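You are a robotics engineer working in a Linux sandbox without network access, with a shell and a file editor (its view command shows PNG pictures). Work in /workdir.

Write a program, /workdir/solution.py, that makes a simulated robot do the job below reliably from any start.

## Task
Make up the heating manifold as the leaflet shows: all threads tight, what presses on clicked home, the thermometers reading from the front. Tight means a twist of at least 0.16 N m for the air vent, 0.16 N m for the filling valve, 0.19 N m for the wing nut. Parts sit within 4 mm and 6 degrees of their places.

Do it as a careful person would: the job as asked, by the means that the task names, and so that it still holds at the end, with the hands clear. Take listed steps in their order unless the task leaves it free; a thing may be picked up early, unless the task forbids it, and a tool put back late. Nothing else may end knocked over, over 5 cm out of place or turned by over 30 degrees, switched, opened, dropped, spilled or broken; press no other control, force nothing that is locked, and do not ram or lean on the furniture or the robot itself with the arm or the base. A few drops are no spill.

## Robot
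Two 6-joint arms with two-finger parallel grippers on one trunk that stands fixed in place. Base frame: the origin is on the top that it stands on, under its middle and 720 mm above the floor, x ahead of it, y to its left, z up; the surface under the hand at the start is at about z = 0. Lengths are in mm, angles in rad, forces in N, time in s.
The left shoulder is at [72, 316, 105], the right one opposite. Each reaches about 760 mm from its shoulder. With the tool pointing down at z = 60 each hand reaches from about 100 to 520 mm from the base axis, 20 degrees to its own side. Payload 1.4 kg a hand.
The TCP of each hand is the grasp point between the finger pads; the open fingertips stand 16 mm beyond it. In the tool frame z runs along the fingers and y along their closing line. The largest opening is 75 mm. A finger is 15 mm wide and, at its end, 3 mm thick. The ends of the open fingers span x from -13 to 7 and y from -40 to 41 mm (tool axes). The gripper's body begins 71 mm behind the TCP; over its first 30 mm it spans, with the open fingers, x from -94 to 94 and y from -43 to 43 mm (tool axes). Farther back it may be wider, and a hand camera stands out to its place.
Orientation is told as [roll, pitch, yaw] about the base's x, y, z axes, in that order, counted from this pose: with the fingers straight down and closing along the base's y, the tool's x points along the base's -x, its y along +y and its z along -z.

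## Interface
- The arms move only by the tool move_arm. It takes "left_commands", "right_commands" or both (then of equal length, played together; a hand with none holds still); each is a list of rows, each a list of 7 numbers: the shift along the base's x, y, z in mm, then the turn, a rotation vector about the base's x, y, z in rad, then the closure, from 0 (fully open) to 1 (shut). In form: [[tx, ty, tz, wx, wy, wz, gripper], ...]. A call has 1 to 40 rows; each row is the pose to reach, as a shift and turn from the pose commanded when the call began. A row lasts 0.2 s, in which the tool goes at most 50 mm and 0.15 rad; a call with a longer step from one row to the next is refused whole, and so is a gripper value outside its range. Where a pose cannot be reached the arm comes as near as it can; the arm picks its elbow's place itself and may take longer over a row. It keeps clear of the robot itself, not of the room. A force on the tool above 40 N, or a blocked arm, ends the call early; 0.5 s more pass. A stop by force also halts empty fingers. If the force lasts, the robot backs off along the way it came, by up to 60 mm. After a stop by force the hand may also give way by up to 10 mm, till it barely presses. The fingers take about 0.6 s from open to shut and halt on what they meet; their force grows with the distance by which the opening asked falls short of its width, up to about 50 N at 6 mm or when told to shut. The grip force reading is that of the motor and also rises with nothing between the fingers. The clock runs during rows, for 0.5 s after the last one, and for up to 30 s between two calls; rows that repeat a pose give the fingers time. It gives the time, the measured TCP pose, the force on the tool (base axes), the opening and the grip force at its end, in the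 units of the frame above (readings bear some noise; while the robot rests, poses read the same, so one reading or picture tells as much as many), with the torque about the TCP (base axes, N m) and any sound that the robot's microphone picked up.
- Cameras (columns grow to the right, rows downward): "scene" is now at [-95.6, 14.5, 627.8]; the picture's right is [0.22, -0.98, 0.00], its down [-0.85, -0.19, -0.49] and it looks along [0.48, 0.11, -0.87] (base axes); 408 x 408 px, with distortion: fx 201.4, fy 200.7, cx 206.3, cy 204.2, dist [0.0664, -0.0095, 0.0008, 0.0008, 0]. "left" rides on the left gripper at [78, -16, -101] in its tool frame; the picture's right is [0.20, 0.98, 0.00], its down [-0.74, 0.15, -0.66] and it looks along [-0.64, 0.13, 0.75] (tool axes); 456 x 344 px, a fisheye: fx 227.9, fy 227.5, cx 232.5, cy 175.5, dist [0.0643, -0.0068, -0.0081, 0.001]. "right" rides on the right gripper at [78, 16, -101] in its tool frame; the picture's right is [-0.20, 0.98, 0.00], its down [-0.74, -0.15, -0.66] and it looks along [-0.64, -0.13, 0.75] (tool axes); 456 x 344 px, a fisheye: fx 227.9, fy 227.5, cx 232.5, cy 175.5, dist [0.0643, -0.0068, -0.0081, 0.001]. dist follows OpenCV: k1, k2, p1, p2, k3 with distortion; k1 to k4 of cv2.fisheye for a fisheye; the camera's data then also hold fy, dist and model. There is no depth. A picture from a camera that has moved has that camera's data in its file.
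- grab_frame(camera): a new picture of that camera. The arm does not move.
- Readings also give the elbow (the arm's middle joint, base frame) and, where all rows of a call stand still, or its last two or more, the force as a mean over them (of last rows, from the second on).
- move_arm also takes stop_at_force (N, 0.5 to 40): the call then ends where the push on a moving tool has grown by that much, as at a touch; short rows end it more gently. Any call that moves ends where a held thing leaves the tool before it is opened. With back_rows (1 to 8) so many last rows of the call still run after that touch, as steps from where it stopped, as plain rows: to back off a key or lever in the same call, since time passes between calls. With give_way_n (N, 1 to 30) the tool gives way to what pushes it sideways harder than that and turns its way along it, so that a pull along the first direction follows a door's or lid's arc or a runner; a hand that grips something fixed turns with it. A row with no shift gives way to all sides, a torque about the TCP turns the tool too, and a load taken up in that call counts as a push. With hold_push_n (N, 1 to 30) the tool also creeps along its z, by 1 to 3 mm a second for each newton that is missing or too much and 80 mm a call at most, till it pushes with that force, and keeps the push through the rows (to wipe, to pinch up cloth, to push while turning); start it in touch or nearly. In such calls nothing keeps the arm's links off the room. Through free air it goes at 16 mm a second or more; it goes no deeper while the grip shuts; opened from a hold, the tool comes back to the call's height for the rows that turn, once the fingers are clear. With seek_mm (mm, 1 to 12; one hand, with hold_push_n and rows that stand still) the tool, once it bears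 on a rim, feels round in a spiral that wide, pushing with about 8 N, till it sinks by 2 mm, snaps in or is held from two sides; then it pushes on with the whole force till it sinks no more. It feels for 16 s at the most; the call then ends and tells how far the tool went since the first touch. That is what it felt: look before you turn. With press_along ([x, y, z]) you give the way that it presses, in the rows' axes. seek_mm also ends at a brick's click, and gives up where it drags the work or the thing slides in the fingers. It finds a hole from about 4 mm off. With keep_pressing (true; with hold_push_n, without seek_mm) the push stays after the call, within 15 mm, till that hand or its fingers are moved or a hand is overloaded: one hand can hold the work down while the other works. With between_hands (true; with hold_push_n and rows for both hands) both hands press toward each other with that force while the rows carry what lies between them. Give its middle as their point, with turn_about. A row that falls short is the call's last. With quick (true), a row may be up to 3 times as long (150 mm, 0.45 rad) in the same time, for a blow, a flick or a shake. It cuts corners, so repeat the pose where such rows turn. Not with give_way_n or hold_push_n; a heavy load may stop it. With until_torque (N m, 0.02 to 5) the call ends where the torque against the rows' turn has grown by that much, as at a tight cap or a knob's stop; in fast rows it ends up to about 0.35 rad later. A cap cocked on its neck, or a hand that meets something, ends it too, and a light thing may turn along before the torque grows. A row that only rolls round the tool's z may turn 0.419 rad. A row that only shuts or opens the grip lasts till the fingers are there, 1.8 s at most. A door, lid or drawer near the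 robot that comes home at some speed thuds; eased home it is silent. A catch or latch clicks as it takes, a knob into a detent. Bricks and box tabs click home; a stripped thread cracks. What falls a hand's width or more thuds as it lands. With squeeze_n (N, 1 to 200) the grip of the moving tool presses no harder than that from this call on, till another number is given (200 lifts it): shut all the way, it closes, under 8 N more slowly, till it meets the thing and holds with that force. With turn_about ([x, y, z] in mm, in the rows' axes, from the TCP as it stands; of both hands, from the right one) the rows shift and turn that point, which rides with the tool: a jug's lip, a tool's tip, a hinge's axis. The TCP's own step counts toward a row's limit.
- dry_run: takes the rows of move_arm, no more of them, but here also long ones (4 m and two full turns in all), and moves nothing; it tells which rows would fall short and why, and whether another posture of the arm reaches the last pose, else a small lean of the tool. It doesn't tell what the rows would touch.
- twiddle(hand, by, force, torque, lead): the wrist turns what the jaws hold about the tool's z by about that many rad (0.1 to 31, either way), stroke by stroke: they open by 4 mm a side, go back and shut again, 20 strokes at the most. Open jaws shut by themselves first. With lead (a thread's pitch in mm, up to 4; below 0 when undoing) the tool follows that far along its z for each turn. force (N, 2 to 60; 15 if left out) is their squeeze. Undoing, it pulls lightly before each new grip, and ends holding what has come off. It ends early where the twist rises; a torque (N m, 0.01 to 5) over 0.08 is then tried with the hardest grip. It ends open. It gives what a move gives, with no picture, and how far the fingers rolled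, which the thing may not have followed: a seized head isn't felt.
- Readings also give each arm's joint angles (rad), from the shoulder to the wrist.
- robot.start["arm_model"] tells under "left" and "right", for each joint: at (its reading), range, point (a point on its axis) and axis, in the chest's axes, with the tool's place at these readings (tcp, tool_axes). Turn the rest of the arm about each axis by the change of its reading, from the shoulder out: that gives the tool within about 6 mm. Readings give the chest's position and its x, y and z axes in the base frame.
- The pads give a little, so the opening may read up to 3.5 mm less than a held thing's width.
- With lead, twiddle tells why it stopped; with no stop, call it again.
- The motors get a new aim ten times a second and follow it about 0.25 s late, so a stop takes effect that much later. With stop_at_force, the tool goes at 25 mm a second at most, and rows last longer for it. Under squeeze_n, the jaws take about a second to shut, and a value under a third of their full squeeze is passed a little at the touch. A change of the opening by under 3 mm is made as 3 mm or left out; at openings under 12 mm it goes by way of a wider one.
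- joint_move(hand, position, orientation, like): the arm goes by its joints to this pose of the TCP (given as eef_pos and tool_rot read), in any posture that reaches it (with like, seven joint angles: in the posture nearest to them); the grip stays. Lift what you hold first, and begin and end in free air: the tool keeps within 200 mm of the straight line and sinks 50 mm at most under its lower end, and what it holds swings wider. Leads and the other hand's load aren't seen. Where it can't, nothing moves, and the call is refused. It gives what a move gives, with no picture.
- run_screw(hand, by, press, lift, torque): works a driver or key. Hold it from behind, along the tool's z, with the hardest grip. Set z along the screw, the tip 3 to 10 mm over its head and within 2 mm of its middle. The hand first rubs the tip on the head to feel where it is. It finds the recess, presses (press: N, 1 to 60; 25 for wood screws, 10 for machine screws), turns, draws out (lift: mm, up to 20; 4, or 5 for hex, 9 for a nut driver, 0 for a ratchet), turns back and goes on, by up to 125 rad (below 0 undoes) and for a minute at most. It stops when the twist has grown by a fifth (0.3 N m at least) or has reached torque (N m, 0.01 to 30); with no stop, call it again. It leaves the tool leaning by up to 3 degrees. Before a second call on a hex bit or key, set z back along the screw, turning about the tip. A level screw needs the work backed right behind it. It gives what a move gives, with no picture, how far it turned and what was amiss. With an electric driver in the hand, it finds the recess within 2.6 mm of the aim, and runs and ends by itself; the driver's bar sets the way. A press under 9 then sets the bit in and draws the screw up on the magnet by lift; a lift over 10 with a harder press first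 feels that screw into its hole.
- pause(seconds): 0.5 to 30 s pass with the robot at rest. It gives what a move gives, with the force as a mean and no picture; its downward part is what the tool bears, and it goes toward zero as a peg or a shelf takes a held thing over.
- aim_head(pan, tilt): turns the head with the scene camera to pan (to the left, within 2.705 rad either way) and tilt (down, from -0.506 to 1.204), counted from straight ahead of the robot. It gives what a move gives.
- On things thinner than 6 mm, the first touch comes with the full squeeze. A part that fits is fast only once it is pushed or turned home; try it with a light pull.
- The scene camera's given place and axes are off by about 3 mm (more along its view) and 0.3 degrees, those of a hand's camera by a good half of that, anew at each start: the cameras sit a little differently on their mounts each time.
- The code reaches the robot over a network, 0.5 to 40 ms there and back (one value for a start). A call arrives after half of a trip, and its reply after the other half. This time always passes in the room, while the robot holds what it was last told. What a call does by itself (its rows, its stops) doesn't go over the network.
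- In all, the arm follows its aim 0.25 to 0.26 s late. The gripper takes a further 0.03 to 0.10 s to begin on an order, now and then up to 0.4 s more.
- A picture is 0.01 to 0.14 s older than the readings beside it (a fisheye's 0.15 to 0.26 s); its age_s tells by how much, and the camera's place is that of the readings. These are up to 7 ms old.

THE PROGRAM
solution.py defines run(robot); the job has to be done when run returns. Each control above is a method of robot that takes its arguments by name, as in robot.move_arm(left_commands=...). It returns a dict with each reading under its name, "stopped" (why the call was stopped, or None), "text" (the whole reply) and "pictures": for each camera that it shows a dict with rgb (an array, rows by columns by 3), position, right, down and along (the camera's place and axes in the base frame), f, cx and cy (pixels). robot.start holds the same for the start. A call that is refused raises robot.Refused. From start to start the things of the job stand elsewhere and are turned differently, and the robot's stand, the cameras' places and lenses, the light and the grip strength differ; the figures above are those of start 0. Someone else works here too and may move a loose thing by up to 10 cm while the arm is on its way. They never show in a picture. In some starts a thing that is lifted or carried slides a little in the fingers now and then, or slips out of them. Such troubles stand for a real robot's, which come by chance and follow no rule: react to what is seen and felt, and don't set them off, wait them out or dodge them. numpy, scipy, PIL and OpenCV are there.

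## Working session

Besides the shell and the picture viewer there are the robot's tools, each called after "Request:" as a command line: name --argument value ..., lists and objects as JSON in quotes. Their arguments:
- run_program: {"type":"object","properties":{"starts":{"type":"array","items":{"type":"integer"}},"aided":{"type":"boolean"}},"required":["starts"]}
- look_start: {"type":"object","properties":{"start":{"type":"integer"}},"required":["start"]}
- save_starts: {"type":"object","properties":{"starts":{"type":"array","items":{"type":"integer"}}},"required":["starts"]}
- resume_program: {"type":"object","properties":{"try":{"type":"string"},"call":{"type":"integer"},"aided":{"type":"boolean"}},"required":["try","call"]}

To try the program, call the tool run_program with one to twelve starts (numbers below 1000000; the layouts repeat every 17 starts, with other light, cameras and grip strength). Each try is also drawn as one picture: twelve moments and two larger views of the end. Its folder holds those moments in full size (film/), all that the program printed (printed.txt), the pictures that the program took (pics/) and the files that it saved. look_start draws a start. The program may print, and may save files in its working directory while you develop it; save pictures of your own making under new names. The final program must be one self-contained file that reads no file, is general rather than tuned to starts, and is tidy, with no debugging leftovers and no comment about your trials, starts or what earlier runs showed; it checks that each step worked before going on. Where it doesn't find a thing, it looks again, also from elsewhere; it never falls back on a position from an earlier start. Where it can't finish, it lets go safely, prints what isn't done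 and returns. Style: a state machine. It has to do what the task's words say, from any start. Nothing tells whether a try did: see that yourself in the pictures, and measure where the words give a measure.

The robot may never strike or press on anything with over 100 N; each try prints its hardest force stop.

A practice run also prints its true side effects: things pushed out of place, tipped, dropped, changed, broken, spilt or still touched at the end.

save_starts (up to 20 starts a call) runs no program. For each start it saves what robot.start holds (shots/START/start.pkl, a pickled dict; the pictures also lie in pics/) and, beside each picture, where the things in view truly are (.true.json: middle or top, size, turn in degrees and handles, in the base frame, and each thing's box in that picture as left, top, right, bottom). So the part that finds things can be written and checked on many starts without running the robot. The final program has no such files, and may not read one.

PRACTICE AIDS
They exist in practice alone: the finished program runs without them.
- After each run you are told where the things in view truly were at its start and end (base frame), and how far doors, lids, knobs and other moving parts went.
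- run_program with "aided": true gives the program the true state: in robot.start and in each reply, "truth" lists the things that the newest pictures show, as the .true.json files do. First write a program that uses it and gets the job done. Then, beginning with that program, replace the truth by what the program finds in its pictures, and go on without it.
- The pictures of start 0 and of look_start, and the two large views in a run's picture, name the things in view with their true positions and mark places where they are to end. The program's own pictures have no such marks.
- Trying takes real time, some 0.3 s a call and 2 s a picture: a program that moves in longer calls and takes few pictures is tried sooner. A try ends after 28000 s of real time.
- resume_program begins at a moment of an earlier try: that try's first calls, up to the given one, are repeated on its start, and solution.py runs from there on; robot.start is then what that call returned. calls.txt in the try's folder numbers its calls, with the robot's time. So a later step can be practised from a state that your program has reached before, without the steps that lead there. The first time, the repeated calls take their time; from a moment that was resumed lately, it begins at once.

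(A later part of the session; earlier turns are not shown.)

View /workdir/v/all.png

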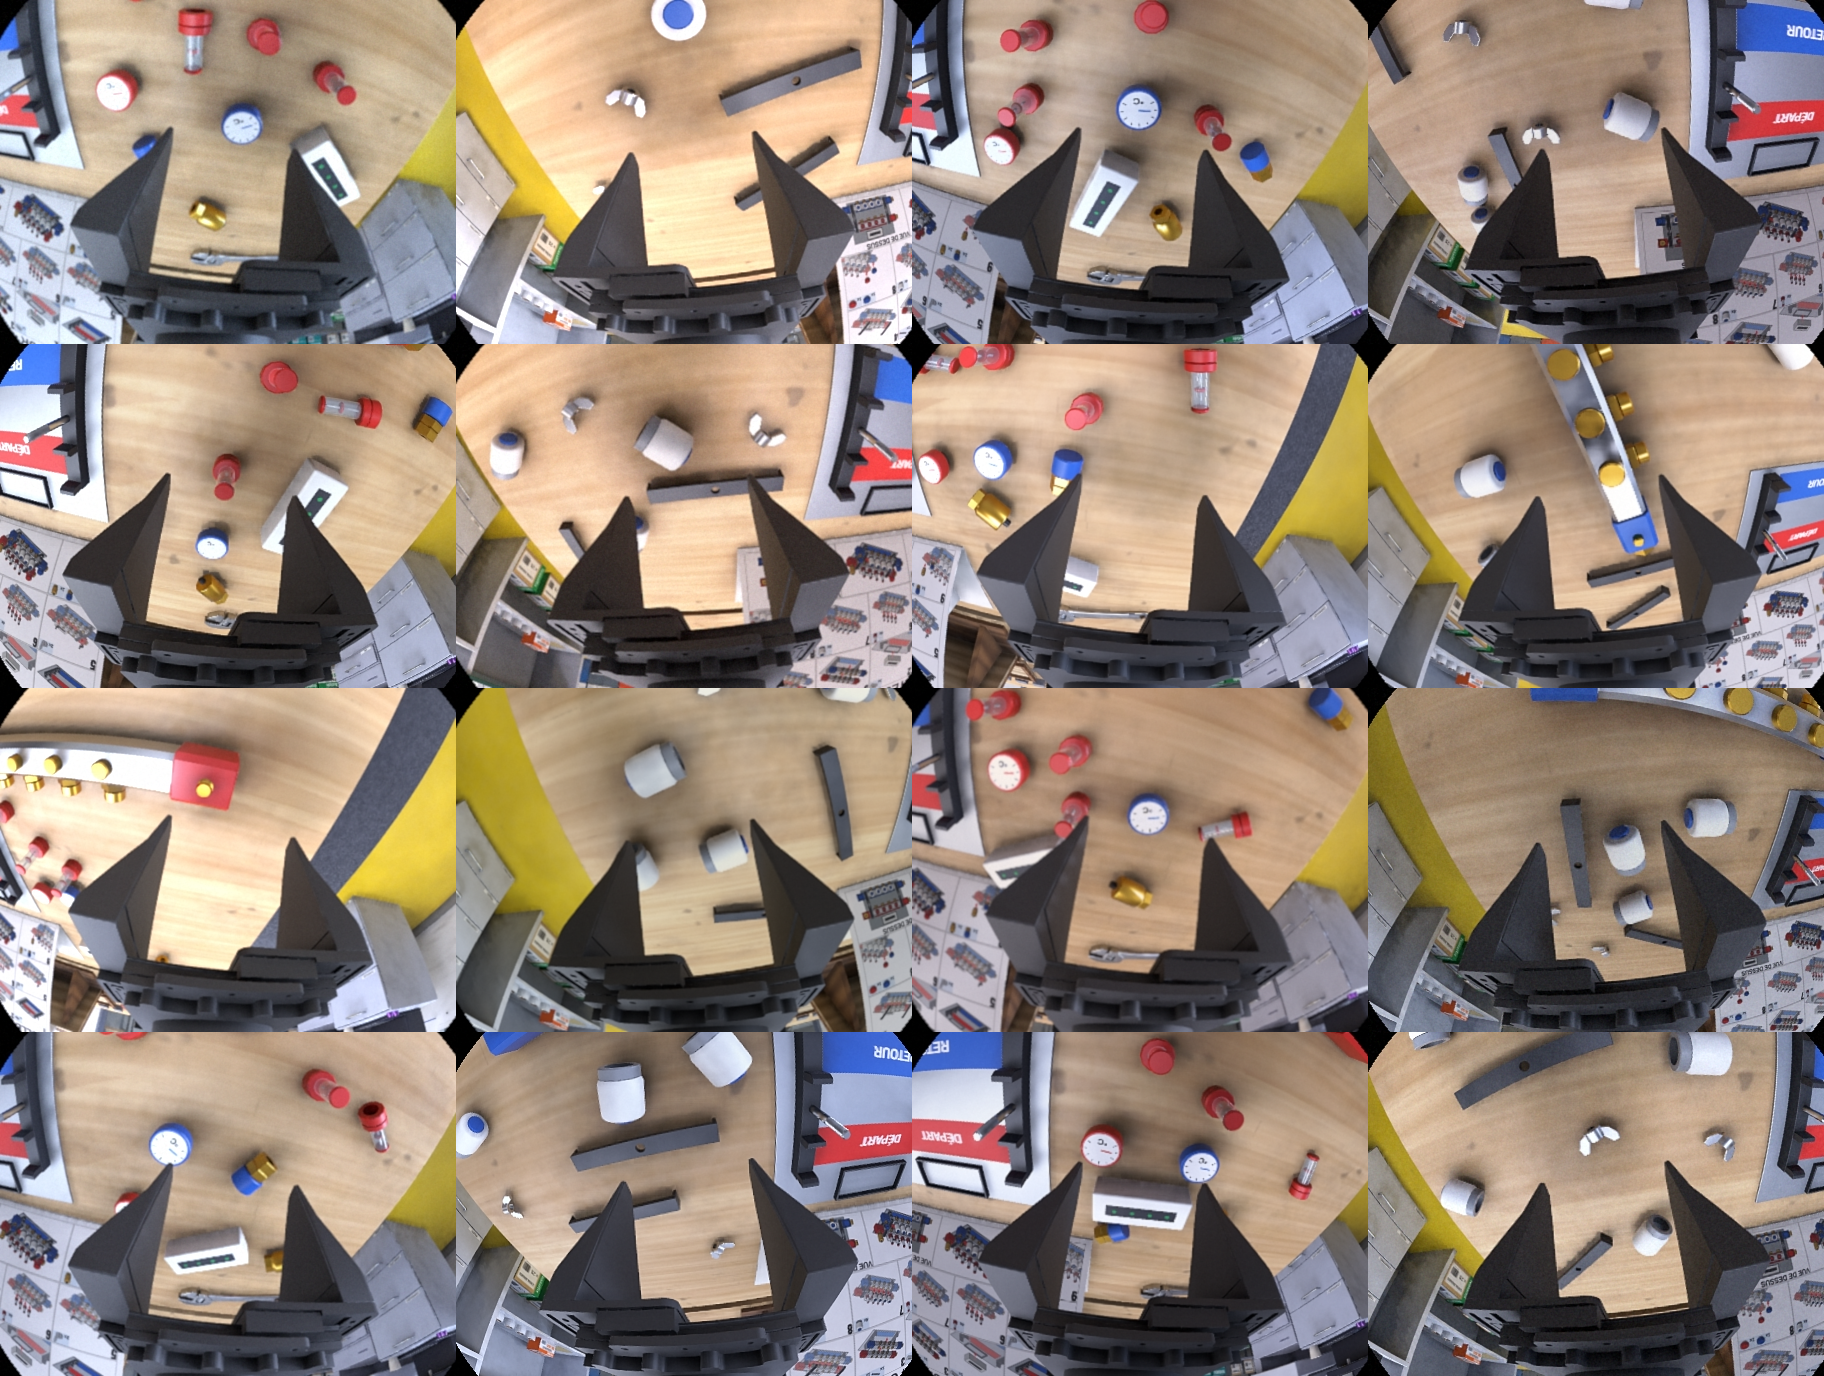

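```bash
cd /workdir; mkdir -p dev; cat > dev/base.py <<'EOF'
import numpy as np, cv2, pickle, time, math
from scipy.spatial.transform import Rotation as Rot
R0=np.diag([-1.,1.,-1.])
def rpy2R(r): return Rot.from_euler('xyz',r).as_matrix()@R0
def R2rpy(R): return Rot.from_matrix(R@R0.T).as_euler('xyz')
def rv(v): return Rot.from_rotvec(v).as_matrix()
def logR(R): return Rot.from_matrix(R).as_rotvec()
def Rz(a): return rv([0,0,a])
def Ry(a): return rv([0,a,0])
def Rx(a): return rv([a,0,0])
J=[0,1,3,4,5,6]
class Kin:
    def __init__(s,m,chest):
        s.at=np.array(m['at'])[J]; s.rng=np.array(m['range'])[J]
        s.pt=np.array(m['point'])[J]+chest; ax=np.array(m['axis'])[J]; s.ax=ax/np.linalg.norm(ax,axis=1)[:,None]
        s.tcp=np.array(m['tcp'])+chest
        u,_,vt=np.linalg.svd(np.array(m['tool_axes']).T); s.R=u@vt
    def fk(s,q,full=False):
        R=np.eye(3);t=np.zeros(3);P=[];A=[]
        for i in range(6):
            P.append(R@s.pt[i]+t);A.append(R@s.ax[i])
            Ri=rv(s.ax[i]*(q[i]-s.at[i]))
            t=t+R@(s.pt[i]-Ri@s.pt[i]); R=R@Ri
        if full: return R@s.tcp+t,R@s.R,np.array(P),np.array(A)
        return R@s.tcp+t,R@s.R
def project(cam,P):
    P=np.asarray(P,float).reshape(-1,3)
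    M=np.array([cam['right'],cam['down'],cam['along']])
    c=(P-cam['position'])@M.T
    d=cam['dist']
    if cam['model']=='fisheye':
        r=np.hypot(c[:,0],c[:,1])+1e-9; th=np.arctan2(r,c[:,2])
        td=th*(1+d[0]*th**2+d[1]*th**4+d[2]*th**6+d[3]*th**8)
        x=c[:,0]/r*td;y=c[:,1]/r*td
    else:
        a=c[:,0]/c[:,2];b=c[:,1]/c[:,2];r2=a*a+b*b
        k=1+d[0]*r2+d[1]*r2**2+d[4]*r2**3
        x=a*k+2*d[2]*a*b+d[3]*(r2+2*a*a);y=b*k+d[2]*(r2+2*b*b)+2*d[3]*a*b
    return np.stack([cam['f']*x+cam['cx'],cam['fy']*y+cam['cy']],1)
def rays(cam,uv):
    uv=np.asarray(uv,float).reshape(-1,2)
    x=(uv[:,0]-cam['cx'])/cam['f'];y=(uv[:,1]-cam['cy'])/cam['fy'];d=cam['dist']
    if cam['model']=='fisheye':
        td=np.hypot(x,y)+1e-12;th=td.copy()
        for _ in range(12): th=td/(1+d[0]*th**2+d[1]*th**4+d[2]*th**6+d[3]*th**8)
        c=np.stack([x/td*np.sin(th),y/td*np.sin(th),np.cos(th)],1)
    else:
        a,b=x.copy(),y.copy()
        for _ in range(15):
            r2=a*a+b*b;k=1+d[0]*r2+d[1]*r2**2+d[4]*r2**3
            a,b=(x-2*d[2]*a*b-d[3]*(r2+2*a*a))/k,(y-d[2]*(r2+2*b*b)-2*d[3]*a*b)/k
        c=np.stack([a,b,np.ones_like(a)],1);c/=np.linalg.norm(c,axis=1)[:,None]
    return c@np.array([cam['right'],cam['down'],cam['along']])
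def onplane(cam,uv,z=0):
    r=rays(cam,uv);return cam['position']+r*((z-cam['position'][2])/r[:,2])[:,None]
def ortho(cam,x0,x1,y0,y1,z=0,s=1.0):
    X,Y=np.meshgrid(np.arange(x1,x0,-s),np.arange(y1,y0,-s),indexing='ij')
    uv=project(cam,np.stack([X,Y,0*X+z],-1)).reshape(X.shape+(2,)).astype(np.float32)
    return cv2.remap(cam['rgb'],uv[...,0],uv[...,1],cv2.INTER_CUBIC)
EOF
python3 -c "
import sys;sys.path.insert(0,'dev')
from base import *
np.set_printoptions(precision=3,suppress=True)
s=pickle.load(open('shots/0/start.pkl','rb'))
for h in ['left','right']:
    k=Kin(s['arm_model'][h],np.array(s['chest position']))
    p,R,P,A=k.fk(np.array([0,0,np.pi/2,np.pi/2,np.pi/2,0]),True);print(p,R,P,A,sep='\n')
    p,R=k.fk(np.array(s[h+'_joint angles'])[J]);print(p,R2rpy(R),s[h+'_eef_pos'],s[h+'_tool_rot'])
c=s['pictures']['scene']
print(onplane(c,[[790/4,540/4],[1185/4,572/4],[787/4,567/4],[1067/4,607/4],[1047/4,797/4],[727/4,740/4]]))
from PIL import Image
ims=[]
W=Image.new('RGB',(600*3,320*6))
for i in range(17):
    s=pickle.load(open(f'shots/{i}/start.pkl','rb'))
    o=ortho(s['pictures']['scene'],0,800,-750,750,0,2.5)
    W.paste(Image.fromarray(o),((i%3)*600,(i//3)*320))
W.save('v/all.png')
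"
```

```text
[281.001 299.86  188.875]
[[-1.  0.  0.]
 [ 0.  1. -0.]
 [-0. -0. -1.]]
[[ 60.    299.9    64.2  ]
 [ 79.94  299.872 105.1  ]
 [ 79.987 299.888 369.173]
 [325.02  299.886 429.181]
 [364.524 299.903 355.136]
 [325.036 299.857 319.841]]
[[ 0.  0. -1.]
 [ 0.  1.  0.]
 [ 0.  1. -0.]
 [ 0.  1.  0.]
 [ 1.  0.  0.]
 [-0.  0.  1.]]
[182.858 525.29  117.549] [-0.019  0.021  0.016] [182.6, 525.4, 117.1] [-0.019, 0.021, 0.017]
[ 280.979 -300.089  188.842]
[[-1.  0.  0.]
 [ 0.  1.  0.]
 [-0.  0. -1.]]
[[  60.    -300.1     64.2  ]
 [  80.001 -300.113  105.1  ]
 [  79.923 -300.111  369.108]
 [ 324.968 -300.089  429.111]
 [ 364.433 -300.106  355.104]
 [ 325.011 -300.099  319.803]]
[[ 0.  0.  1.]
 [ 0.  1.  0.]
 [ 0.  1. -0.]
 [ 0.  1. -0.]
 [-1.  0. -0.]
 [ 0.  0. -1.]]
[ 399.277 -292.407  123.325] [ 0.021  0.006 -0.009] [399.4, -292.1, 123.2] [0.021, 0.005, -0.009]
[[ 583.878  207.325    0.   ]
 [ 624.551 -213.154    0.   ]
 [ 543.348  200.649    0.   ]
 [ 549.571  -97.179    0.   ]
 [ 313.917  -98.432    0.   ]
 [ 310.954  201.14     0.   ]]
```

View /workdir/v/all.png

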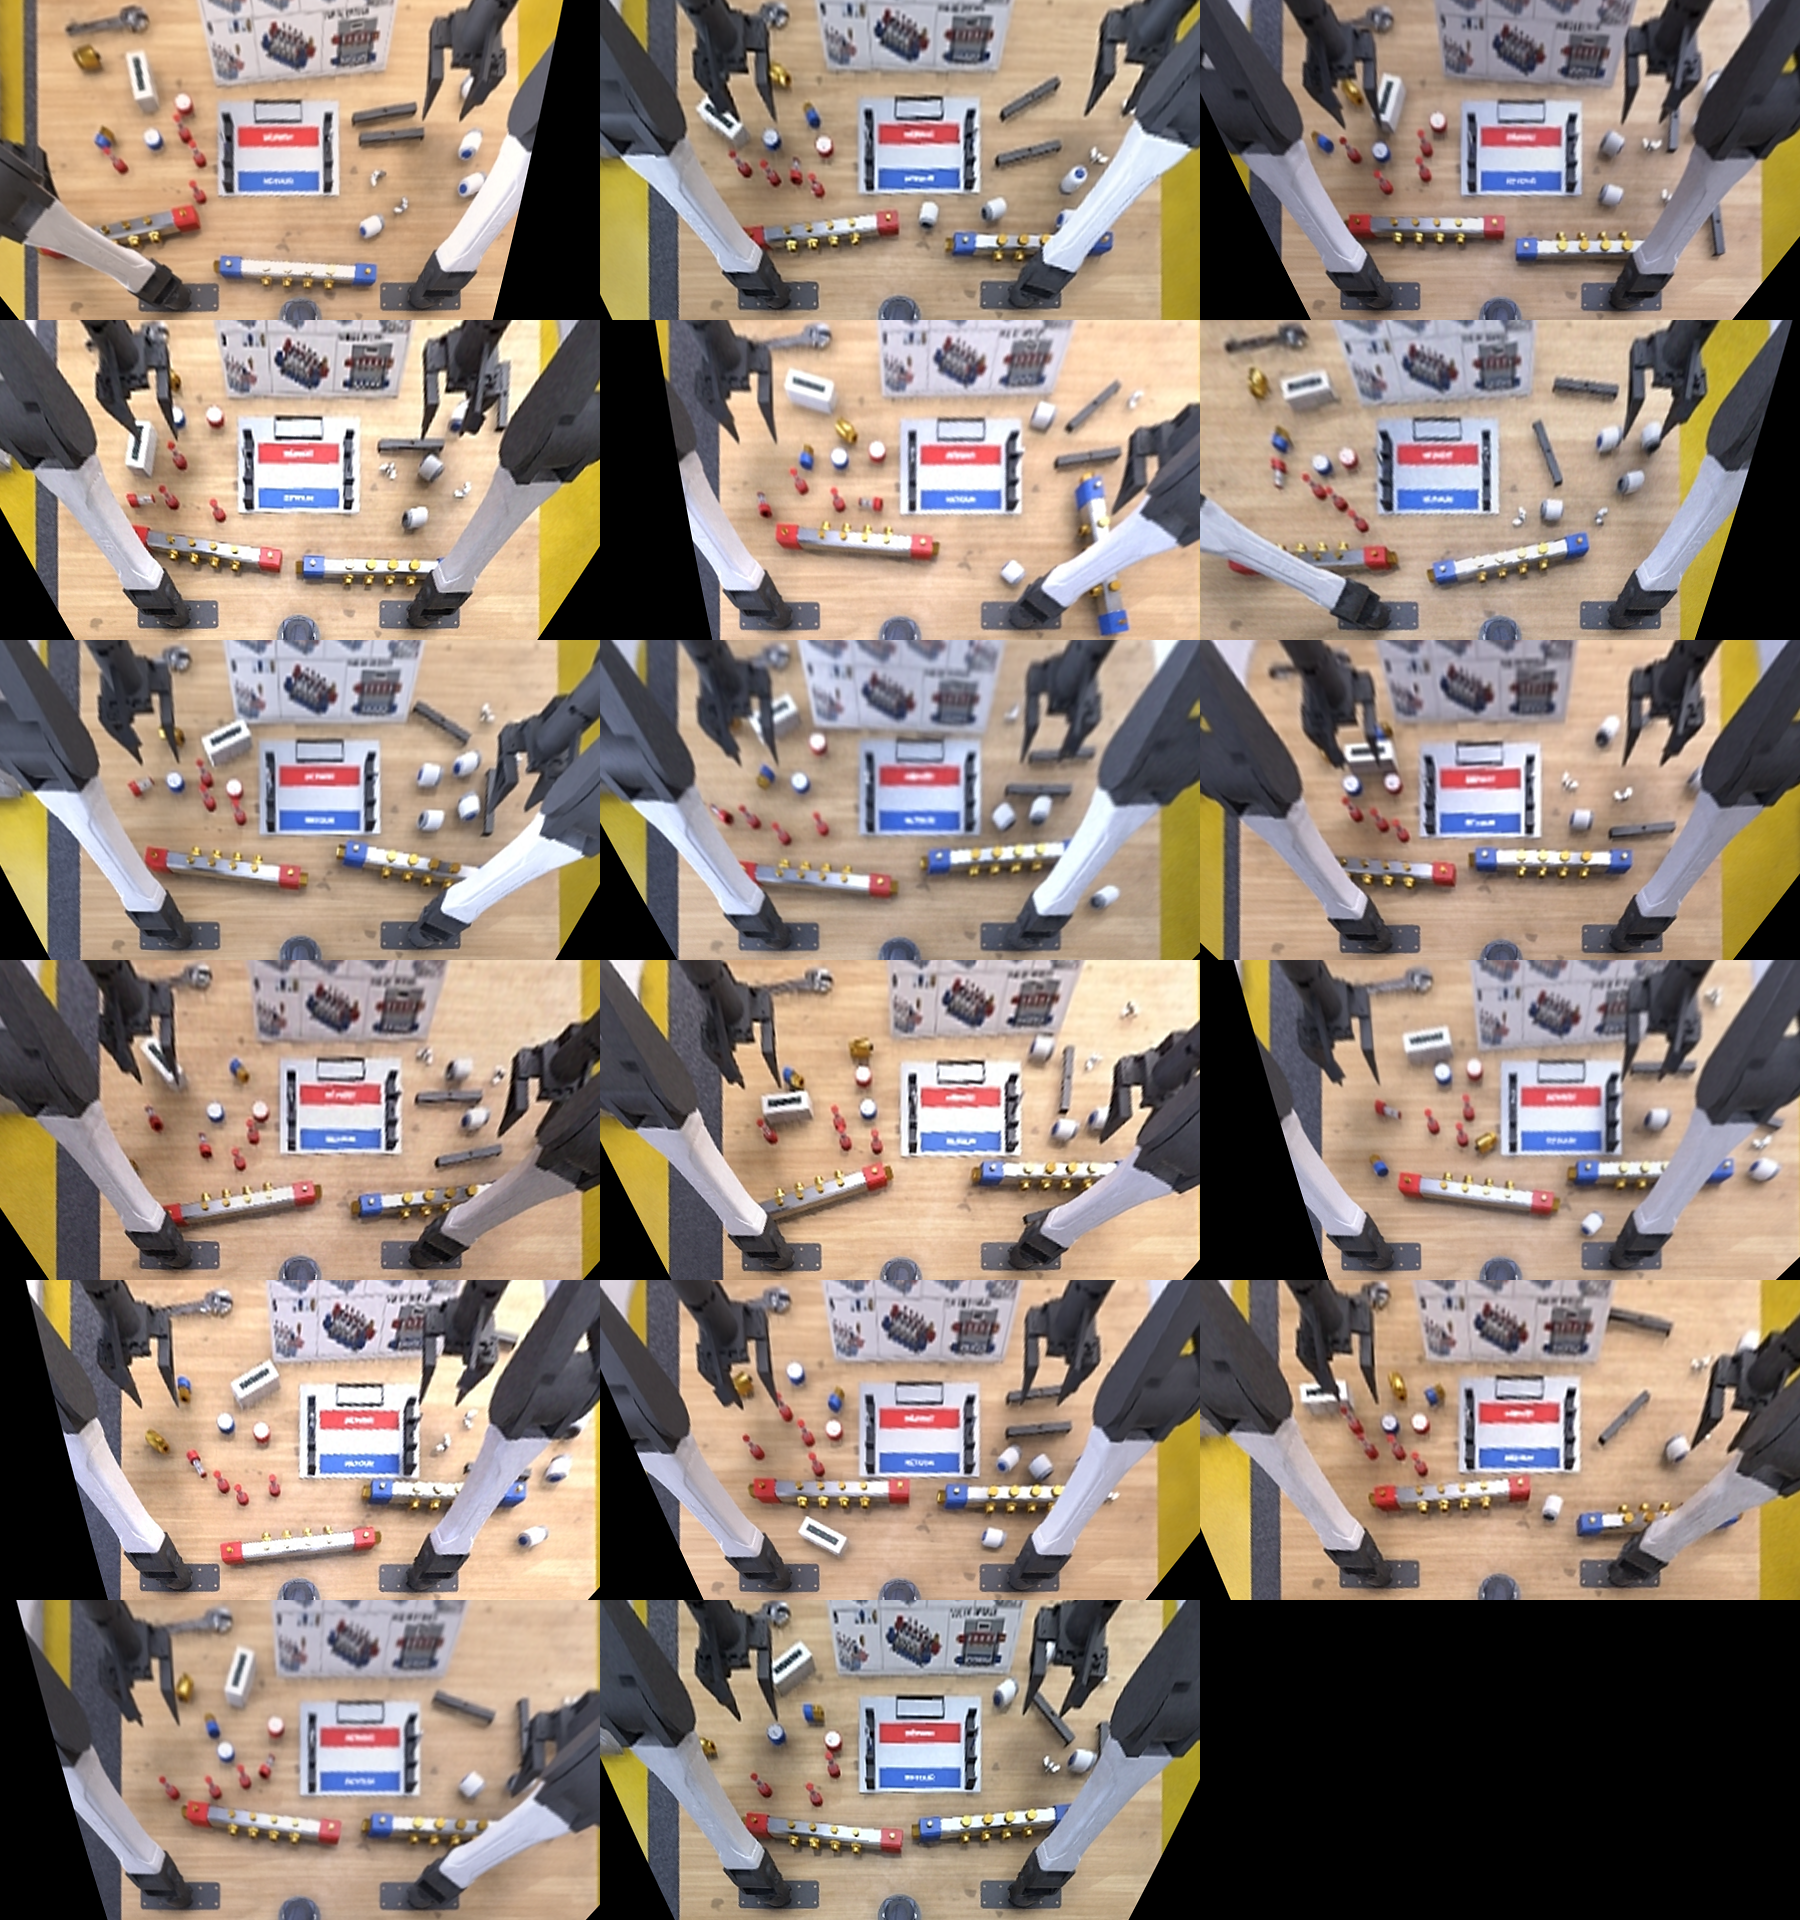

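```bash
cd /workdir; python3 -c "
import sys;sys.path.insert(0,'dev')
from base import *
np.set_printoptions(precision=3,suppress=True)
s=pickle.load(open('shots/0/start.pkl','rb'))
c=s['pictures']['scene']
from scipy.optimize import least_squares
uv=np.array([[790,540],[1185,572],[1300,205],[805,180]])/4-0.375
def pts(x):
    o=np.array([x[0],x[1],0]);u=np.array([np.sin(x[2]),-np.cos(x[2]),0]);n=np.array([np.cos(x[2]),np.sin(x[2]),0]);v=n*np.cos(x[3])+np.array([0,0,np.sin(x[3])])
    return np.array([o,o+u*x[4],o+u*x[4]+v*x[5],o+v*x[5]])
r=least_squares(lambda x:(project(c,pts(x))-uv).ravel(),[584,207,0.1,1,420,297]);print(r.x,r.fun,pts(r.x))
"
cat > dev/expl1.py <<'EOF'
class Arm:
    def __init__(s,robot,h):
        s.r=robot;s.h=h;s.last=robot.start
        s.p=np.array(robot.start[h+'_eef_pos']);s.R=rpy2R(robot.start[h+'_tool_rot']);s.g=0
    def go(s,p,R=None,g=None,step=40,astep=0.13,hold=1,**kw):
        R=s.R if R is None else R; g=s.g if g is None else g
        d=np.array(p,float)-s.p;w=logR(R@s.R.T)
        n=int(max(1,np.ceil(np.linalg.norm(d)/step),np.ceil(np.linalg.norm(w)/astep)))
        rows=[list(d*k/n)+list(w*k/n)+[g] for k in range(1,n+1)]
        rows+=[rows[-1]]*hold
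        t=time.time()
        o=s.r.move_arm(**{s.h+'_commands':[[float(v) for v in r] for r in rows]},**kw)
        s.p=np.array(p,float);s.R=R;s.g=g;s.last=o
        print(s.h,'cmd',np.round(s.p,1),np.round(R2rpy(R),3),'got',o[s.h+'_eef_pos'],o[s.h+'_tool_rot'],o[s.h+'_force'],o['stopped'],'%.2fs'%(time.time()-t),list(o.get('pictures',{})))
        return o
LOG=[]
def snap(robot,cam,tag=''):
    t=time.time()
    o=robot.grab_frame(camera=cam)
    print('snap',len(LOG),cam,tag,'%.2fs'%(time.time()-t))
    LOG.append((cam,tag,o));return o
def run(robot):
    try: main(robot)
    finally: pickle.dump(LOG,open('log.pkl','wb'))
def main(robot):
    print(dir(robot))
    a=Arm(robot,'right')
    o=a.go([399,-292,260]);print(o['text']);print(o.keys())
    o=snap(robot,'right');print(o['text']);print(o.keys())
    O=np.array([584,207,0.]);u=np.array([0.097,-0.995,0]);n=np.array([.995,.097,0])
    el=1.0
    v=n*np.cos(el)+np.array([0,0,np.sin(el)]);N=-n*np.sin(el)+np.array([0,0,np.cos(el)])
    R=rpy2R([0,-0.85,0.1])
    for hh in [240,150,70]:
        for w in ([350,250,150,60] if hh!=150 else [60,150,250,350]):
            c=O+u*w+v*hh
            p=c+N*45+v*25
            a.go(p,R,hold=3)
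            snap(robot,'right',f'{w},{hh}')
    a.go([400,-100,230],rpy2R([0,0,0]))
    for p,r in [([440,50,120],[0,0,0]),([500,50,120],[0,0.3,0]),([440,-60,110],[0,0,0]),([430,-60,110],[0,0,1.3]),([430,-60,90],[0,-0.4,1.3])]:
        a.go(p,rpy2R(r),hold=3);snap(robot,'right')
    a.go([300,-60,150],rpy2R([0,0,0]))
    for p,r in [([160,-100,130],[0,0,0]),([160,0,130],[0,0,0.6])]:
        a.go(p,rpy2R(r),hold=3);snap(robot,'right')
    snap(robot,'scene')
EOF
cat dev/base.py dev/expl1.py > solution.py
```

```text
[587.138 209.296   0.09    1.045 422.61  302.896] [ 0.133 -0.225  0.029  0.235 -0.032 -0.168 -0.101  0.16 ] [[ 587.138  209.296    0.   ]
 [ 624.949 -211.62     0.   ]
 [ 776.242 -198.029  262.053]
 [ 738.431  222.886  262.053]]
```

```bash
cd /workdir; sed -i 's/el=1.0$/el=1.045/; s/O=np.array(\[584,207,0.\])/O=np.array([587,209,0.])/; s/p=c+N\*45+v\*25/p=c+N*38+v*20/; s/for hh in \[240,150,70\]/for hh in [215,135,55]/; s/hh!=150/hh!=135/; s/\[350,250,150,60\]/[365,262,158,55]/; s/\[60,150,250,350\]/[55,158,262,365]/' dev/expl1.py; cat dev/base.py dev/expl1.py > solution.py
```

```text
(no output)
```

Request:
run_program --starts '[0]' --aided true

```text
start 0: the program ran to its end; ended at 37 s after 43 calls; force stops 1, the hardest at 88 N; side effects: none; picture: runs/003_start0/film.png
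truly, at the start (base frame, mm): red-ended bar middle [202.0, 432.0, 26.0], turned -78.0 degrees; blue-ended bar middle [109.0, 13.0, 26.0], turned -93.0 degrees; clamp middle [449.0, -227.0, 9.0], turned 5.0 degrees; clamp middle [505.0, -210.0, 9.0], turned -170.0 degrees; control unit middle [576.0, 375.0, 17.0], turned -169.0 degrees; wing nut middle [279.0, -251.0, 9.0], turned 54.0 degrees; wing nut middle [351.0, -192.0, 9.0], turned -136.0 degrees; flow meter middle [394.0, 242.0, 28.0], turned -68.0 degrees; flow meter middle [304.0, 242.0, 28.0], turned -82.0 degrees; flow meter middle [455.0, 278.0, 28.0], turned -86.0 degrees; flow meter middle [380.0, 436.0, 28.0], turned -64.0 degrees; actuator middle [224.0, -174.0, 20.0], turned 118.0 degrees; actuator middle [557.0, -421.0, 20.0], turned -146.0 degrees; actuator middle [324.0, -416.0, 20.0], turned 114.0 degrees; actuator middle [420.0, -413.0, 20.0], turned 158.0 degrees; red thermometer middle [521.0, 276.0, 13.0], turned -65.0 degrees
truly, at the end (base frame, mm): red-ended bar middle [202.0, 432.0, 26.0], turned -78.0 degrees; blue-ended bar middle [109.0, 13.0, 26.0], turned -93.0 degrees; clamp middle [354.0, -312.0, 9.0], turned 20.0 degrees; clamp middle [482.0, -230.0, 9.0], turned -162.0 degrees; control unit middle [576.0, 375.0, 17.0], turned -169.0 degrees; wing nut middle [279.0, -251.0, 9.0], turned 54.0 degrees; wing nut middle [351.0, -192.0, 9.0], turned -136.0 degrees; flow meter middle [394.0, 242.0, 28.0], turned -68.0 degrees; flow meter middle [304.0, 242.0, 28.0], turned -82.0 degrees; flow meter middle [455.0, 278.0, 28.0], turned -86.0 degrees; flow meter middle [380.0, 436.0, 28.0], turned -64.0 degrees; actuator middle [219.0, -152.0, 20.0], turned 28.0 degrees; actuator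 middle [557.0, -421.0, 20.0], turned -146.0 degrees; actuator middle [324.0, -416.0, 20.0], turned 114.0 degrees; actuator middle [420.0, -413.0, 20.0], turned 158.0 degrees; red thermometer middle [521.0, 276.0, 13.0], turned -65.0 degrees
3.1] [ 0.   -0.85  0.1 ] got [612.4, -233.1, 30.7] [0.002, -0.674, 0.059] [1.9, 1.3, -0.3] None 1.31s []
snap 6 right 158,135 0.65s
right cmd [657.1 -47.3 153.1] [ 0.   -0.85  0.1 ] got [620.1, -339.5, 37.1] [0.009, -0.696, 0.052] [-1.3, 0.5, -0.9] None 1.06s []
snap 7 right 262,135 0.75s
right cmd [ 667.1 -149.8  153.1] [ 0.   -0.85  0.1 ] got [633.5, -439.9, 55.1] [-0.005, -0.735, 0.063] [-3.7, 0.8, -1.0] None 1.17s []
snap 8 right 365,135 0.67s
right cmd [ 627.2 -153.7   83.9] [ 0.   -0.85  0.1 ] got [628.8, -440.0, 35.7] [-0.012, -0.757, 0.084] [-2.1, 0.8, 0.4] stopped in row 3 (right hand): the force on the tool passed its limit at 88 N (the readings are from after the stop); the commanded pose is now the measured one 0.74s []
snap 9 right 365,55 0.67s
right cmd [617.2 -51.2  83.9] [ 0.   -0.85  0.1 ] got [612.8, -341.2, 21.3] [0.0, -0.697, 0.075] [2.7, -1.1, 2.6] None 1.17s []
snap 10 right 262,55 0.66s
right cmd [607.1  52.3  83.9] [ 0.   -0.85  0.1 ] got [603.0, -230.9, 21.1] [0.014, -0.697, 0.078] [2.4, -0.2, 0.3] None 1.11s []
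snap 11 right 158,55 0.80s
right cmd [597.1 154.7  83.9] [ 0.   -0.85  0.1 ] got [590.4, -129.3, 29.3] [0.028, -0.719, 0.069] [-3.1, -0.4, -1.0] None 1.32s []
snap 12 right 55,55 0.61s
right cmd [ 400. -100.  230.] [0. 0. 0.] got [433.8, -338.4, 132.7] [-0.024, -0.021, -0.033] [-2.7, 0.8, -0.8] None 1.38s []
right cmd [440.  50. 120.] [0. 0. 0.] got [459.5, -191.8, 34.9] [-0.015, -0.007, -0.004] [-2.4, -1.0, -0.5] None 1.25s []
snap 13 right  0.80s
right cmd [500.  50. 120.] [0.  0.3 0. ] got [492.0, -185.0, 34.6] [-0.016, 0.029, -0.007] [-4.3, -0.5, 0.1] None 0.86s []
snap 14 right  0.58s
right cmd [440. -60. 110.] [0. 0. 0.] got [423.1, -286.9, 33.9] [0.017, -0.208, -0.031] [-0.7, 3.5, 11.0] None 1.88s []
snap 15 right  0.69s
right cmd [430. -60. 110.] [0.  0.  1.3] got [443.6, -285.8, 36.6] [-0.094, -0.306, 1.283] [3.4, 2.4, 8.5] None 2.95s []
snap 16 right  1.07s
right cmd [430. -60.  90.] [-0.  -0.4  1.3] got [441.6, -291.9, 34.8] [-0.12, -0.684, 1.337] [0.1, -2.4, 13.1] None 1.62s []
snap 17 right  0.67s
right cmd [300. -60. 150.] [0. 0. 0.] got [296.7, -295.0, 57.1] [0.012, -0.239, 0.0] [0.8, -0.6, 0.2] None 2.58s []
right cmd [ 160. -100.  130.] [0. 0. 0.] got [251.0, -305.6, 53.2] [0.005, -0.244, -0.022] [0.4, 0.2, 0.5] None 0.74s []
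snap 18 right  0.95s
right cmd [160.   0. 130.] [0.  0.  0.6] got [234.8, -214.5, 45.9] [0.0, -0.194, 0.557] [-1.6, -0.3, -0.7] None 1.61s []
snap 19 right  0.71s
snap 20 scene  0.51s
```

```bash
cd /workdir; ls -R runs/003_start0 | head -80; cut -c1-330 runs/003_start0/printed.txt | head -75; head -20 runs/003_start0/calls.txt | cut -c1-300
```

```text
runs/003_start0:
calls.txt
film
film.png
log.pkl
pics
printed.txt
solution.py

runs/003_start0/film:
00_0s.png
01_5s.png
02_5s.png
03_11s.png
04_17s.png
05_23s.png
06_23s.png
07_29s.png
08_35s.png
09_37s.png
10_37s.png
11_37s.png

runs/003_start0/pics:
000_left.json
000_left.png
000_right.json
000_right.png
000_scene.json
000_scene.png
002_right.json
002_right.png
004_right.json
004_right.png
006_right.json
006_right.png
008_right.json
008_right.png
011_right.json
011_right.png
013_right.json
013_right.png
015_right.json
015_right.png
018_right.json
018_right.png
020_right.json
020_right.png
022_right.json
022_right.png
024_right.json
024_right.png
027_right.json
027_right.png
029_right.json
029_right.png
033_right.json
033_right.png
035_right.json
035_right.png
037_right.json
037_right.png
040_right.json
040_right.png
042_right.json
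042_right.png
046_right.json
046_right.png
048_right.json
048_right.png
049_scene.json
049_scene.png
['Refused', '__class__', '__copy__', '__deepcopy__', '__delattr__', '__dict__', '__dir__', '__doc__', '__eq__', '__firstlineno__', '__format__', '__ge__', '__getattr__', '__getattribute__', '__getstate__', '__gt__', '__hash__', '__init__', '__init_subclass__', '__le__', '__lt__', '__module__', '__ne__', '__new__', '__reduce__', 
right cmd [ 399. -292.  260.] [ 0.021  0.005 -0.009] got [403.5, -291.7, 150.8] [0.021, -0.028, -0.007] [-1.9, -0.5, -1.4] None 0.55s []
t: 0.7
left_eef_pos: [182.4, 525.4, 117.1]
left_tool_rot: [-0.019, 0.021, 0.017]
left_force: [-0.6, -0.3, 0.5]
left_moment: [0.03, 0.01, 0.0]
left_width: 75.0
left_grasp_force: 0.0
left_joint angles: [-0.934, 0.059, 0.0, 1.799, 1.311, 1.576, -0.916]
left_elbow: [81.1, 329.0, 368.7]
right_eef_pos: [403.5, -291.7, 150.8]
right_tool_rot: [0.021, -0.028, -0.007]
right_force: [-1.9, -0.5, -1.4]
right_moment: [0.0, -0.03, -0.02]
right_width: 75.0
right_grasp_force: 0.0
right_joint angles: [0.012, 0.443, 0.0, 1.175, 1.496, 1.55, 0.019]
right_elbow: [193.0, -298.1, 343.9]
right hand out of reach, approached as far as the arm can: row 1 (row 1: joint 4 at its end (1 is at the shoulder); short by 5.0 mm and 0.0 rad)
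right joints allow a turn about the tool's z of: [2.094, -2.094]
chest position: [-0.0, -0.1, 105.1]
chest axes: [[1.0, 0.0, 0.0], [0.0, 1.0, 0.0], [0.0, 0.0, 1.0]]
head pan, tilt: [0.222, 1.058]
dict_keys(['stopped', 'text', 't', 'left_eef_pos', 'left_tool_rot', 'left_force', 'left_moment', 'left_width', 'left_grasp_force', 'left_joint angles', 'left_elbow', 'right_eef_pos', 'right_tool_rot', 'right_force', 'right_moment', 'right_width', 'right_grasp_force', 'right_joint angles', 'right_elbow', 'right hand out of reach,
snap 0 right  0.81s
taken
dict_keys(['stopped', 'text', 'taken', 'truth', 'pictures'])
right cmd [ 707.1 -145.9  222.3] [ 0.   -0.85  0.1 ] got [644.9, -171.3, 115.4] [0.021, -0.672, 0.091] [-0.8, 0.4, 0.2] None 1.41s []
snap 1 right 365,215 0.62s
right cmd [697.1 -43.4 222.3] [ 0.   -0.85  0.1 ] got [646.9, -161.9, 126.8] [0.021, -0.709, 0.089] [0.7, 0.0, -0.2] None 0.62s []
snap 2 right 262,215 0.57s
right cmd [687.   60.  222.3] [ 0.   -0.85  0.1 ] got [641.9, -135.2, 123.6] [0.021, -0.714, 0.094] [-1.6, 0.0, -0.2] None 0.68s []
snap 3 right 158,215 0.65s
right cmd [677.  162.5 222.3] [ 0.   -0.85  0.1 ] got [640.3, -128.5, 124.3] [0.021, -0.716, 0.087] [-0.5, 0.4, 0.2] None 0.55s []
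snap 4 right 55,215 0.85s
right cmd [637.  158.6 153.1] [ 0.   -0.85  0.1 ] got [602.0, -132.3, 29.3] [0.005, -0.667, 0.096] [3.2, 0.8, 0.4] None 1.07s []
snap 5 right 55,135 0.70s
right cmd [647.   56.1 153.1] [ 0.   -0.85  0.1 ] got [612.4, -233.1, 30.7] [0.002, -0.674, 0.059] [1.9, 1.3, -0.3] None 1.31s []
snap 6 right 158,135 0.65s
right cmd [657.1 -47.3 153.1] [ 0.   -0.85  0.1 ] got [620.1, -339.5, 37.1] [0.009, -0.696, 0.052] [-1.3, 0.5, -0.9] None 1.06s []
snap 7 right 262,135 0.75s
right cmd [ 667.1 -149.8  153.1] [ 0.   -0.85  0.1 ] got [633.5, -439.9, 55.1] [-0.005, -0.735, 0.063] [-3.7, 0.8, -1.0] None 1.17s []
snap 8 right 365,135 0.67s
right cmd [ 627.2 -153.7   83.9] [ 0.   -0.85  0.1 ] got [628.8, -440.0, 35.7] [-0.012, -0.757, 0.084] [-2.1, 0.8, 0.4] stopped in row 3 (right hand): the force on the tool passed its limit at 88 N (the readings are from after the stop); the commanded pose is now the measured one 0.74s []
snap 9 right 365,55 0.67s
right cmd [617.2 -51.2  83.9] [ 0.   -0.85  0.1 ] got [612.8, -341.2, 21.3] [0.0, -0.697, 0.075] [2.7, -1.1, 2.6] None 1.17s []
snap 10 right 262,55 0.66s
right cmd [607.1  52.3  83.9] [ 0.   -0.85  0.1 ] got [603.0, -230.9, 21.1] [0.014, -0.697, 0.078] [2.4, -0.2, 0.3] None 1.11s []
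snap 11 right 158,55 0.80s
right cmd [597.1 154.7  83.9] [ 0.   -0.85  0.1 ] got [590.4, -129.3, 29.3] [0.028, -0.719, 0.069] [-3.1, -0.4, -1.0] None 1.32s []
snap 12 right 55,55 0.61s
right cmd [ 400. -100.  230.] [0. 0. 0.] got [433.8, -338.4, 132.7] [-0.024, -0.021, -0.033] [-2.7, 0.8, -0.8] None 1.38s []
right cmd [440.  50. 120.] [0. 0. 0.] got [459.5, -191.8, 34.9] [-0.015, -0.007, -0.004] [-2.4, -1.0, -0.5] None 1.25s []
snap 13 right  0.80s
right cmd [500.  50. 120.] [0.  0.3 0. ] got [492.0, -185.0, 34.6] [-0.016, 0.029, -0.007] [-4.3, -0.5, 0.1] None 0.86s []
snap 14 right  0.58s
right cmd [440. -60. 110.] [0. 0. 0.] got [423.1, -286.9, 33.9] [0.017, -0.208, -0.031] [-0.7, 3.5, 11.0] None 1.88s []
snap 15 right  0.69s
right cmd [430. -60. 110.] [0.  0.  1.3] got [443.6, -285.8, 36.6] [-0.094, -0.306, 1.283] [3.4, 2.4, 8.5] None 2.95s []
snap 16 right  1.07s
right cmd [430. -60.  90.] [-0.  -0.4  1.3] got [441.6, -291.9, 34.8] [-0.12, -0.684, 1.337] [0.1, -2.4, 13.1] None 1.62s []
snap 17 right  0.67s
right cmd [300. -60. 150.] [0. 0. 0.] got [296.7, -295.0, 57.1] [0.012, -0.239, 0.0] [0.8, -0.6, 0.2] None 2.58s []
right cmd [ 160. -100.  130.] [0. 0. 0.] got [251.0, -305.6, 53.2] [0.005, -0.244, -0.022] [0.4, 0.2, 0.5] None 0.74s []
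snap 18 right  0.95s
right cmd [160.   0. 130.] [0.  0.  0.6] got [234.8, -214.5, 45.9] [0.0, -0.194, 0.557] [-1.6, -0.3, -0.7] None 1.61s []
snap 19 right  0.71s
snap 20 scene  0.51s
1 0.7 s move_arm
2 0.8 s grab_frame
3 2.9 s move_arm
4 2.9 s grab_frame
5 3.8 s move_arm
6 3.8 s grab_frame
7 4.7 s move_arm
8 4.7 s grab_frame
9 5.5 s move_arm
10 5.5 s grab_frame
11 7.1 s move_arm
12 7.1 s grab_frame
13 8.8 s move_arm
14 8.9 s grab_frame
15 10.6 s move_arm
16 10.6 s grab_frame
17 12.3 s move_arm
18 12.4 s grab_frame
19 13.4 s move_arm
20 13.4 s grab_frame
```

```bash
cd /workdir; cat >> dev/base.py <<'EOF'
QLO=np.array([-2.583,-1.535,0.035,-1.535,0.035,-2.059]);QHI=np.array([3.019,2.059,3.054,1.535,3.106,2.059])
FORE=np.hypot(245,60);FANG=math.atan2(60,245)
def fk(h,q,full=False):
    sg=1 if h=='right' else -1
    a=sg*q[0];er=np.array([math.cos(a),math.sin(a),0]);et=np.array([-math.sin(a),math.cos(a),0]);ez=np.array([0,0,1.])
    d=lambda t:math.sin(t)*er+math.cos(t)*ez
    S=np.array([60,-300*sg,105.1])+20*er
    E=S+264*d(q[1]);K=E+FORE*d(q[1]+q[2]-FANG);th=q[1]+q[2]+q[3]
    W=K+74*d(th)
    de=-sg*(q[4]-math.pi/2)
    z=math.cos(de)*d(th)+math.sin(de)*et
    x0=d(th+math.pi/2);y0=np.cross(z,x0);r=sg*q[5]
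    x=math.cos(r)*x0+math.sin(r)*y0
    R=np.array([x,np.cross(z,x),z]).T
    p=W+166.2*z+44*x
    return (p,R,np.array([S,E,K,W])) if full else (p,R)
def ik(h,p,R):
    sg=1 if h=='right' else -1
    x,z=R[:,0],R[:,2]
    W=np.asarray(p,float)-166.2*z-44*x-np.array([60,-300*sg,105.1])
    a=math.atan2(W[1],W[0]);er=np.array([math.cos(a),math.sin(a),0]);et=np.array([-math.sin(a),math.cos(a),0])
    de=math.asin(max(-1,min(1,z@et)));th=math.atan2(z@er,z[2])%(2*math.pi)
    u=math.hypot(W[0],W[1])-20-74*math.sin(th);v=W[2]-74*math.cos(th)
    c=(u*u+v*v-264**2-FORE**2)/(2*264*FORE)
    if abs(c)>1: return None
    b=math.acos(c);q2=math.atan2(u,v)-math.atan2(FORE*math.sin(b),264+FORE*math.cos(b));q3=b+FANG
    x0=math.cos(th)*er-math.sin(th)*np.array([0,0,1.]);y0=np.cross(z,x0)
    return np.array([sg*a,q2,q3,th-q2-q3,math.pi/2-sg*de,sg*math.atan2(x@y0,x@x0)])
def margin(h,p,R):
    q=ik(h,p,R)
    return -9 if q is None else min((q-QLO).min(),(QHI-q).min(),q[2]-0.55)
EOF
python3 -c "
import sys;sys.path.insert(0,'dev')
from base import *
np.set_printoptions(precision=3,suppress=True,linewidth=200)
for st in [0,5]:
  s=pickle.load(open(f'shots/{st}/start.pkl','rb'))
  for h in ['left','right']:
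    k=Kin(s['arm_model'][h],np.array(s['chest position']))
    for i in range(3):
        q=np.array([.3,.3,1.4,.8,1.57,0])+np.random.uniform(-.6,.6,6)
        p,R=k.fk(q);p2,R2=fk(h,q);print(p-p2,logR(R@R2.T),ik(h,p2,R2)-q)
for z in [20,60,80,100,120,150,200]:
  row=[]
  for pit in [0,.1,.2,.3,.5,.78,1.0]:
    ok=[r for r in range(0,800,5) if margin('right',[60+r,-300,z],rpy2R([0,-pit,0]))>0.02]
    row.append((min(ok),max(ok)) if ok else None)
  print(z,row)
for z in [20,60,100]:
  row=[]
  for pit in [-.3,-.5,-.78]:
    ok=[r for r in range(0,800,5) if margin('right',[60+r,-300,z],rpy2R([0,-pit,0]))>0.02]
    row.append((min(ok),max(ok)) if ok else None)
  print('in',z,row)
"
```

```text
[ 0.077 -0.104  0.177] [-0. -0. -0.] [ 0. -0.  0. -0.  0.  0.]
[ 0.066 -0.1   -0.073] [-0. -0. -0.] [ 0. -0.  0. -0.  0. -0.]
[ 0.072 -0.12  -0.019] [-0.  0. -0.] [-0.  0. -0.  0.  0. -0.]
[-0.018 -0.061 -0.011] [ 0. -0. -0.] [-0.  0. -0.  0.  0.  0.]
[ 0.008 -0.055  0.038] [ 0. -0.  0.] [ 0.  0. -0.  0.  0. -0.]
[ 0.062 -0.1    0.022] [ 0. -0.  0.] [-0.  0. -0.  0.  0. -0.]
[ 0.03   0.028 -0.05 ] [ 0. -0. -0.] [ 0. -0.  0.  0.  0.  0.]
[ 0.151  0.073 -0.111] [ 0.  0. -0.] [ 0.  0.  0. -0.  0.  0.]
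[ 0.059  0.047 -0.099] [ 0.  0. -0.] [ 0.  0.  0.  0.  0. -0.]
[ 0.102  0.283 -0.097] [ 0. -0.  0.] [ 0.  0.  0. -0.  0. -0.]
[0.1   0.187 0.041] [ 0. -0.  0.] [ 0. -0.  0. -0.  0. -0.]
[ 0.178  0.27  -0.008] [-0. -0.  0.] [-0.  0. -0.  0.  0. -0.]
20 [(0, 460), (0, 480), (5, 505), (15, 530), (50, 580), (125, 650), (240, 700)]
60 [(10, 440), (15, 465), (20, 490), (25, 515), (45, 570), (105, 640), (165, 690)]
80 [(25, 425), (25, 460), (30, 480), (30, 505), (45, 560), (90, 635), (155, 685)]
100 [(40, 405), (40, 445), (40, 470), (40, 495), (45, 550), (90, 625), (140, 680)]
120 [(65, 385), (60, 425), (55, 460), (50, 485), (45, 540), (90, 615), (125, 670)]
150 [(115, 335), (95, 390), (80, 435), (75, 465), (60, 520), (90, 600), (120, 660)]
200 [None, None, (160, 355), (130, 415), (90, 485), (90, 570), (120, 635)]
in 20 [(0, 365), (0, 295), (0, 205)]
in 60 [(0, 325), (0, 245), (0, 145)]
in 100 [(50, 265), (85, 130), None]
```

```bash
cd /workdir; cat > dev/expl1.py <<'EOF'
class Arm:
    def __init__(s,robot,h):
        s.r=robot;s.h=h;s.last=robot.start
        s.p=np.array(robot.start[h+'_eef_pos']);s.R=rpy2R(robot.start[h+'_tool_rot']);s.g=0
        robot.joint_move(hand=h,position=list(s.p),orientation=list(robot.start[h+'_tool_rot']))
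    def go(s,p,R=None,g=None,step=35,astep=0.11,hold=2,**kw):
        R=s.R if R is None else R; g=s.g if g is None else g
        assert margin(s.h,p,R)>0.01,(p,R2rpy(R))
        q0=ik(s.h,s.p,s.R);q1=ik(s.h,p,R)
        for n in range(1,38):
            P=[fk(s.h,q0+(q1-q0)*k/n) for k in range(n+1)]
            if all(np.linalg.norm(a[0]-b[0])<step and np.linalg.norm(logR(a[1]@b[1].T))<astep for a,b in zip(P,P[1:])): break
        rows=[list(a-s.p)+list(logR(b@s.R.T))+[g] for a,b in P[1:]]
        rows+=[rows[-1]]*hold
        t=time.time()
        o=s.r.move_arm(**{s.h+'_commands':[[float(v) for v in r] for r in rows]},**kw)
        s.p=np.array(p,float);s.R=R;s.g=g;s.last=o
        print(s.h,'cmd',np.round(s.p,1),np.round(R2rpy(R),3),'got',o[s.h+'_eef_pos'],o[s.h+'_tool_rot'],'dq',np.round(np.array(o[s.h+'_joint angles'])[J]-q1,3),o[s.h+'_force'],o['stopped'],'%.2fs'%(time.time()-t),[k for k in o if 'reach' in k])
        assert not o['stopped']
        return o
LOG=[]
def snap(robot,cam,tag='',a=None):
    o=robot.grab_frame(camera=cam)
    print('snap',len(LOG),cam,tag)
    LOG.append((cam,tag,o['pictures'][cam],a.last if a else None));return o
def run(robot):
    try: main(robot)
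    finally: pickle.dump(LOG,open('log.pkl','wb'))
def main(robot):
    O=np.array([587,209,0.]);u=np.array([0.09,-0.996,0]);n=np.array([.996,.09,0])
    el=1.045
    v=n*np.cos(el)+np.array([0,0,np.sin(el)]);N=-n*np.sin(el)+np.array([0,0,np.cos(el)])
    for h,ws in [('right',[365,262]),('left',[55,158])]:
        a=Arm(robot,h);sg=1 if h=='right' else -1
        a.go([450,-300*sg,200],rpy2R([0,-0.7,0]))
        for hh in [215,135,55]:
          for w in ws:
            c=O+u*w+v*hh
            best=None
            for pit in np.arange(-1.5,-0.6,0.1):
              for yaw in np.arange(0,0.8,0.1)*sg:
                for d in range(38,150,8):
                    R=rpy2R([0,pit,yaw]);p=c+N*d+v*22
                    if margin(h,p,R)>0.03 and p[2]+min(0,(R@[100,0,-101])[2])>45:
                        sc=d+20*abs(pit+0.85)+30*abs(yaw)
                        if best is None or sc<best[0]: best=(sc,p,R)
            a.go(best[1],best[2])
            snap(robot,h,f'{w},{hh}',a)
        a.go([450,-100*sg,160],rpy2R([0,-0.7,0.5*sg]))
        for p,r in [([440,-30*sg+50,120],[0,-.5,.5*sg]),([500,50,120],[0,-.7,.6*sg]),([420,50-130*sg,110],[0,-.3,0]),([420,50-130*sg,110],[0,-.4,.9*sg]),([330,50,110],[0,-.3,0.7*sg])]:
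            a.go(p,rpy2R(r));snap(robot,h,'plate',a)
        a.go([400,-400*sg,200],rpy2R([0,-0.5,0]))
    snap(robot,'scene')
EOF
cat dev/base.py dev/expl1.py > solution.py; python3 -c "
import sys;sys.path.insert(0,'dev')
from base import *
for h in ['right','left']:
  sg=1 if h=='right' else -1
  for p,r in [([450,-300*sg,200],[0,-.7,0]),([450,-100*sg,160],[0,-0.7,0.5*sg]),([440,-30*sg+50,120],[0,-.5,.5*sg]),([500,50,120],[0,-.7,.6*sg]),([420,50-130*sg,110],[0,-.3,0]),([420,50-130*sg,110],[0,-.4,.9*sg]),([330,50,110],[0,-.3,0.7*sg]),([400,-400*sg,200],[0,-.5,0])]: print(margin(h,p,rpy2R(r)))
"
```

```text
0.7332226791298733
0.8769585992066646
0.5271870267211758
0.4576144778684019
0.39797168341938893
0.5811120320080951
0.3966379948237919
0.4253744312672416
0.7332226791298733
0.8769585992066646
0.7092473493310019
0.86179757159162
0.5050077623670206
0.581421606324293
0.5357392980638127
0.4253744312672416
```

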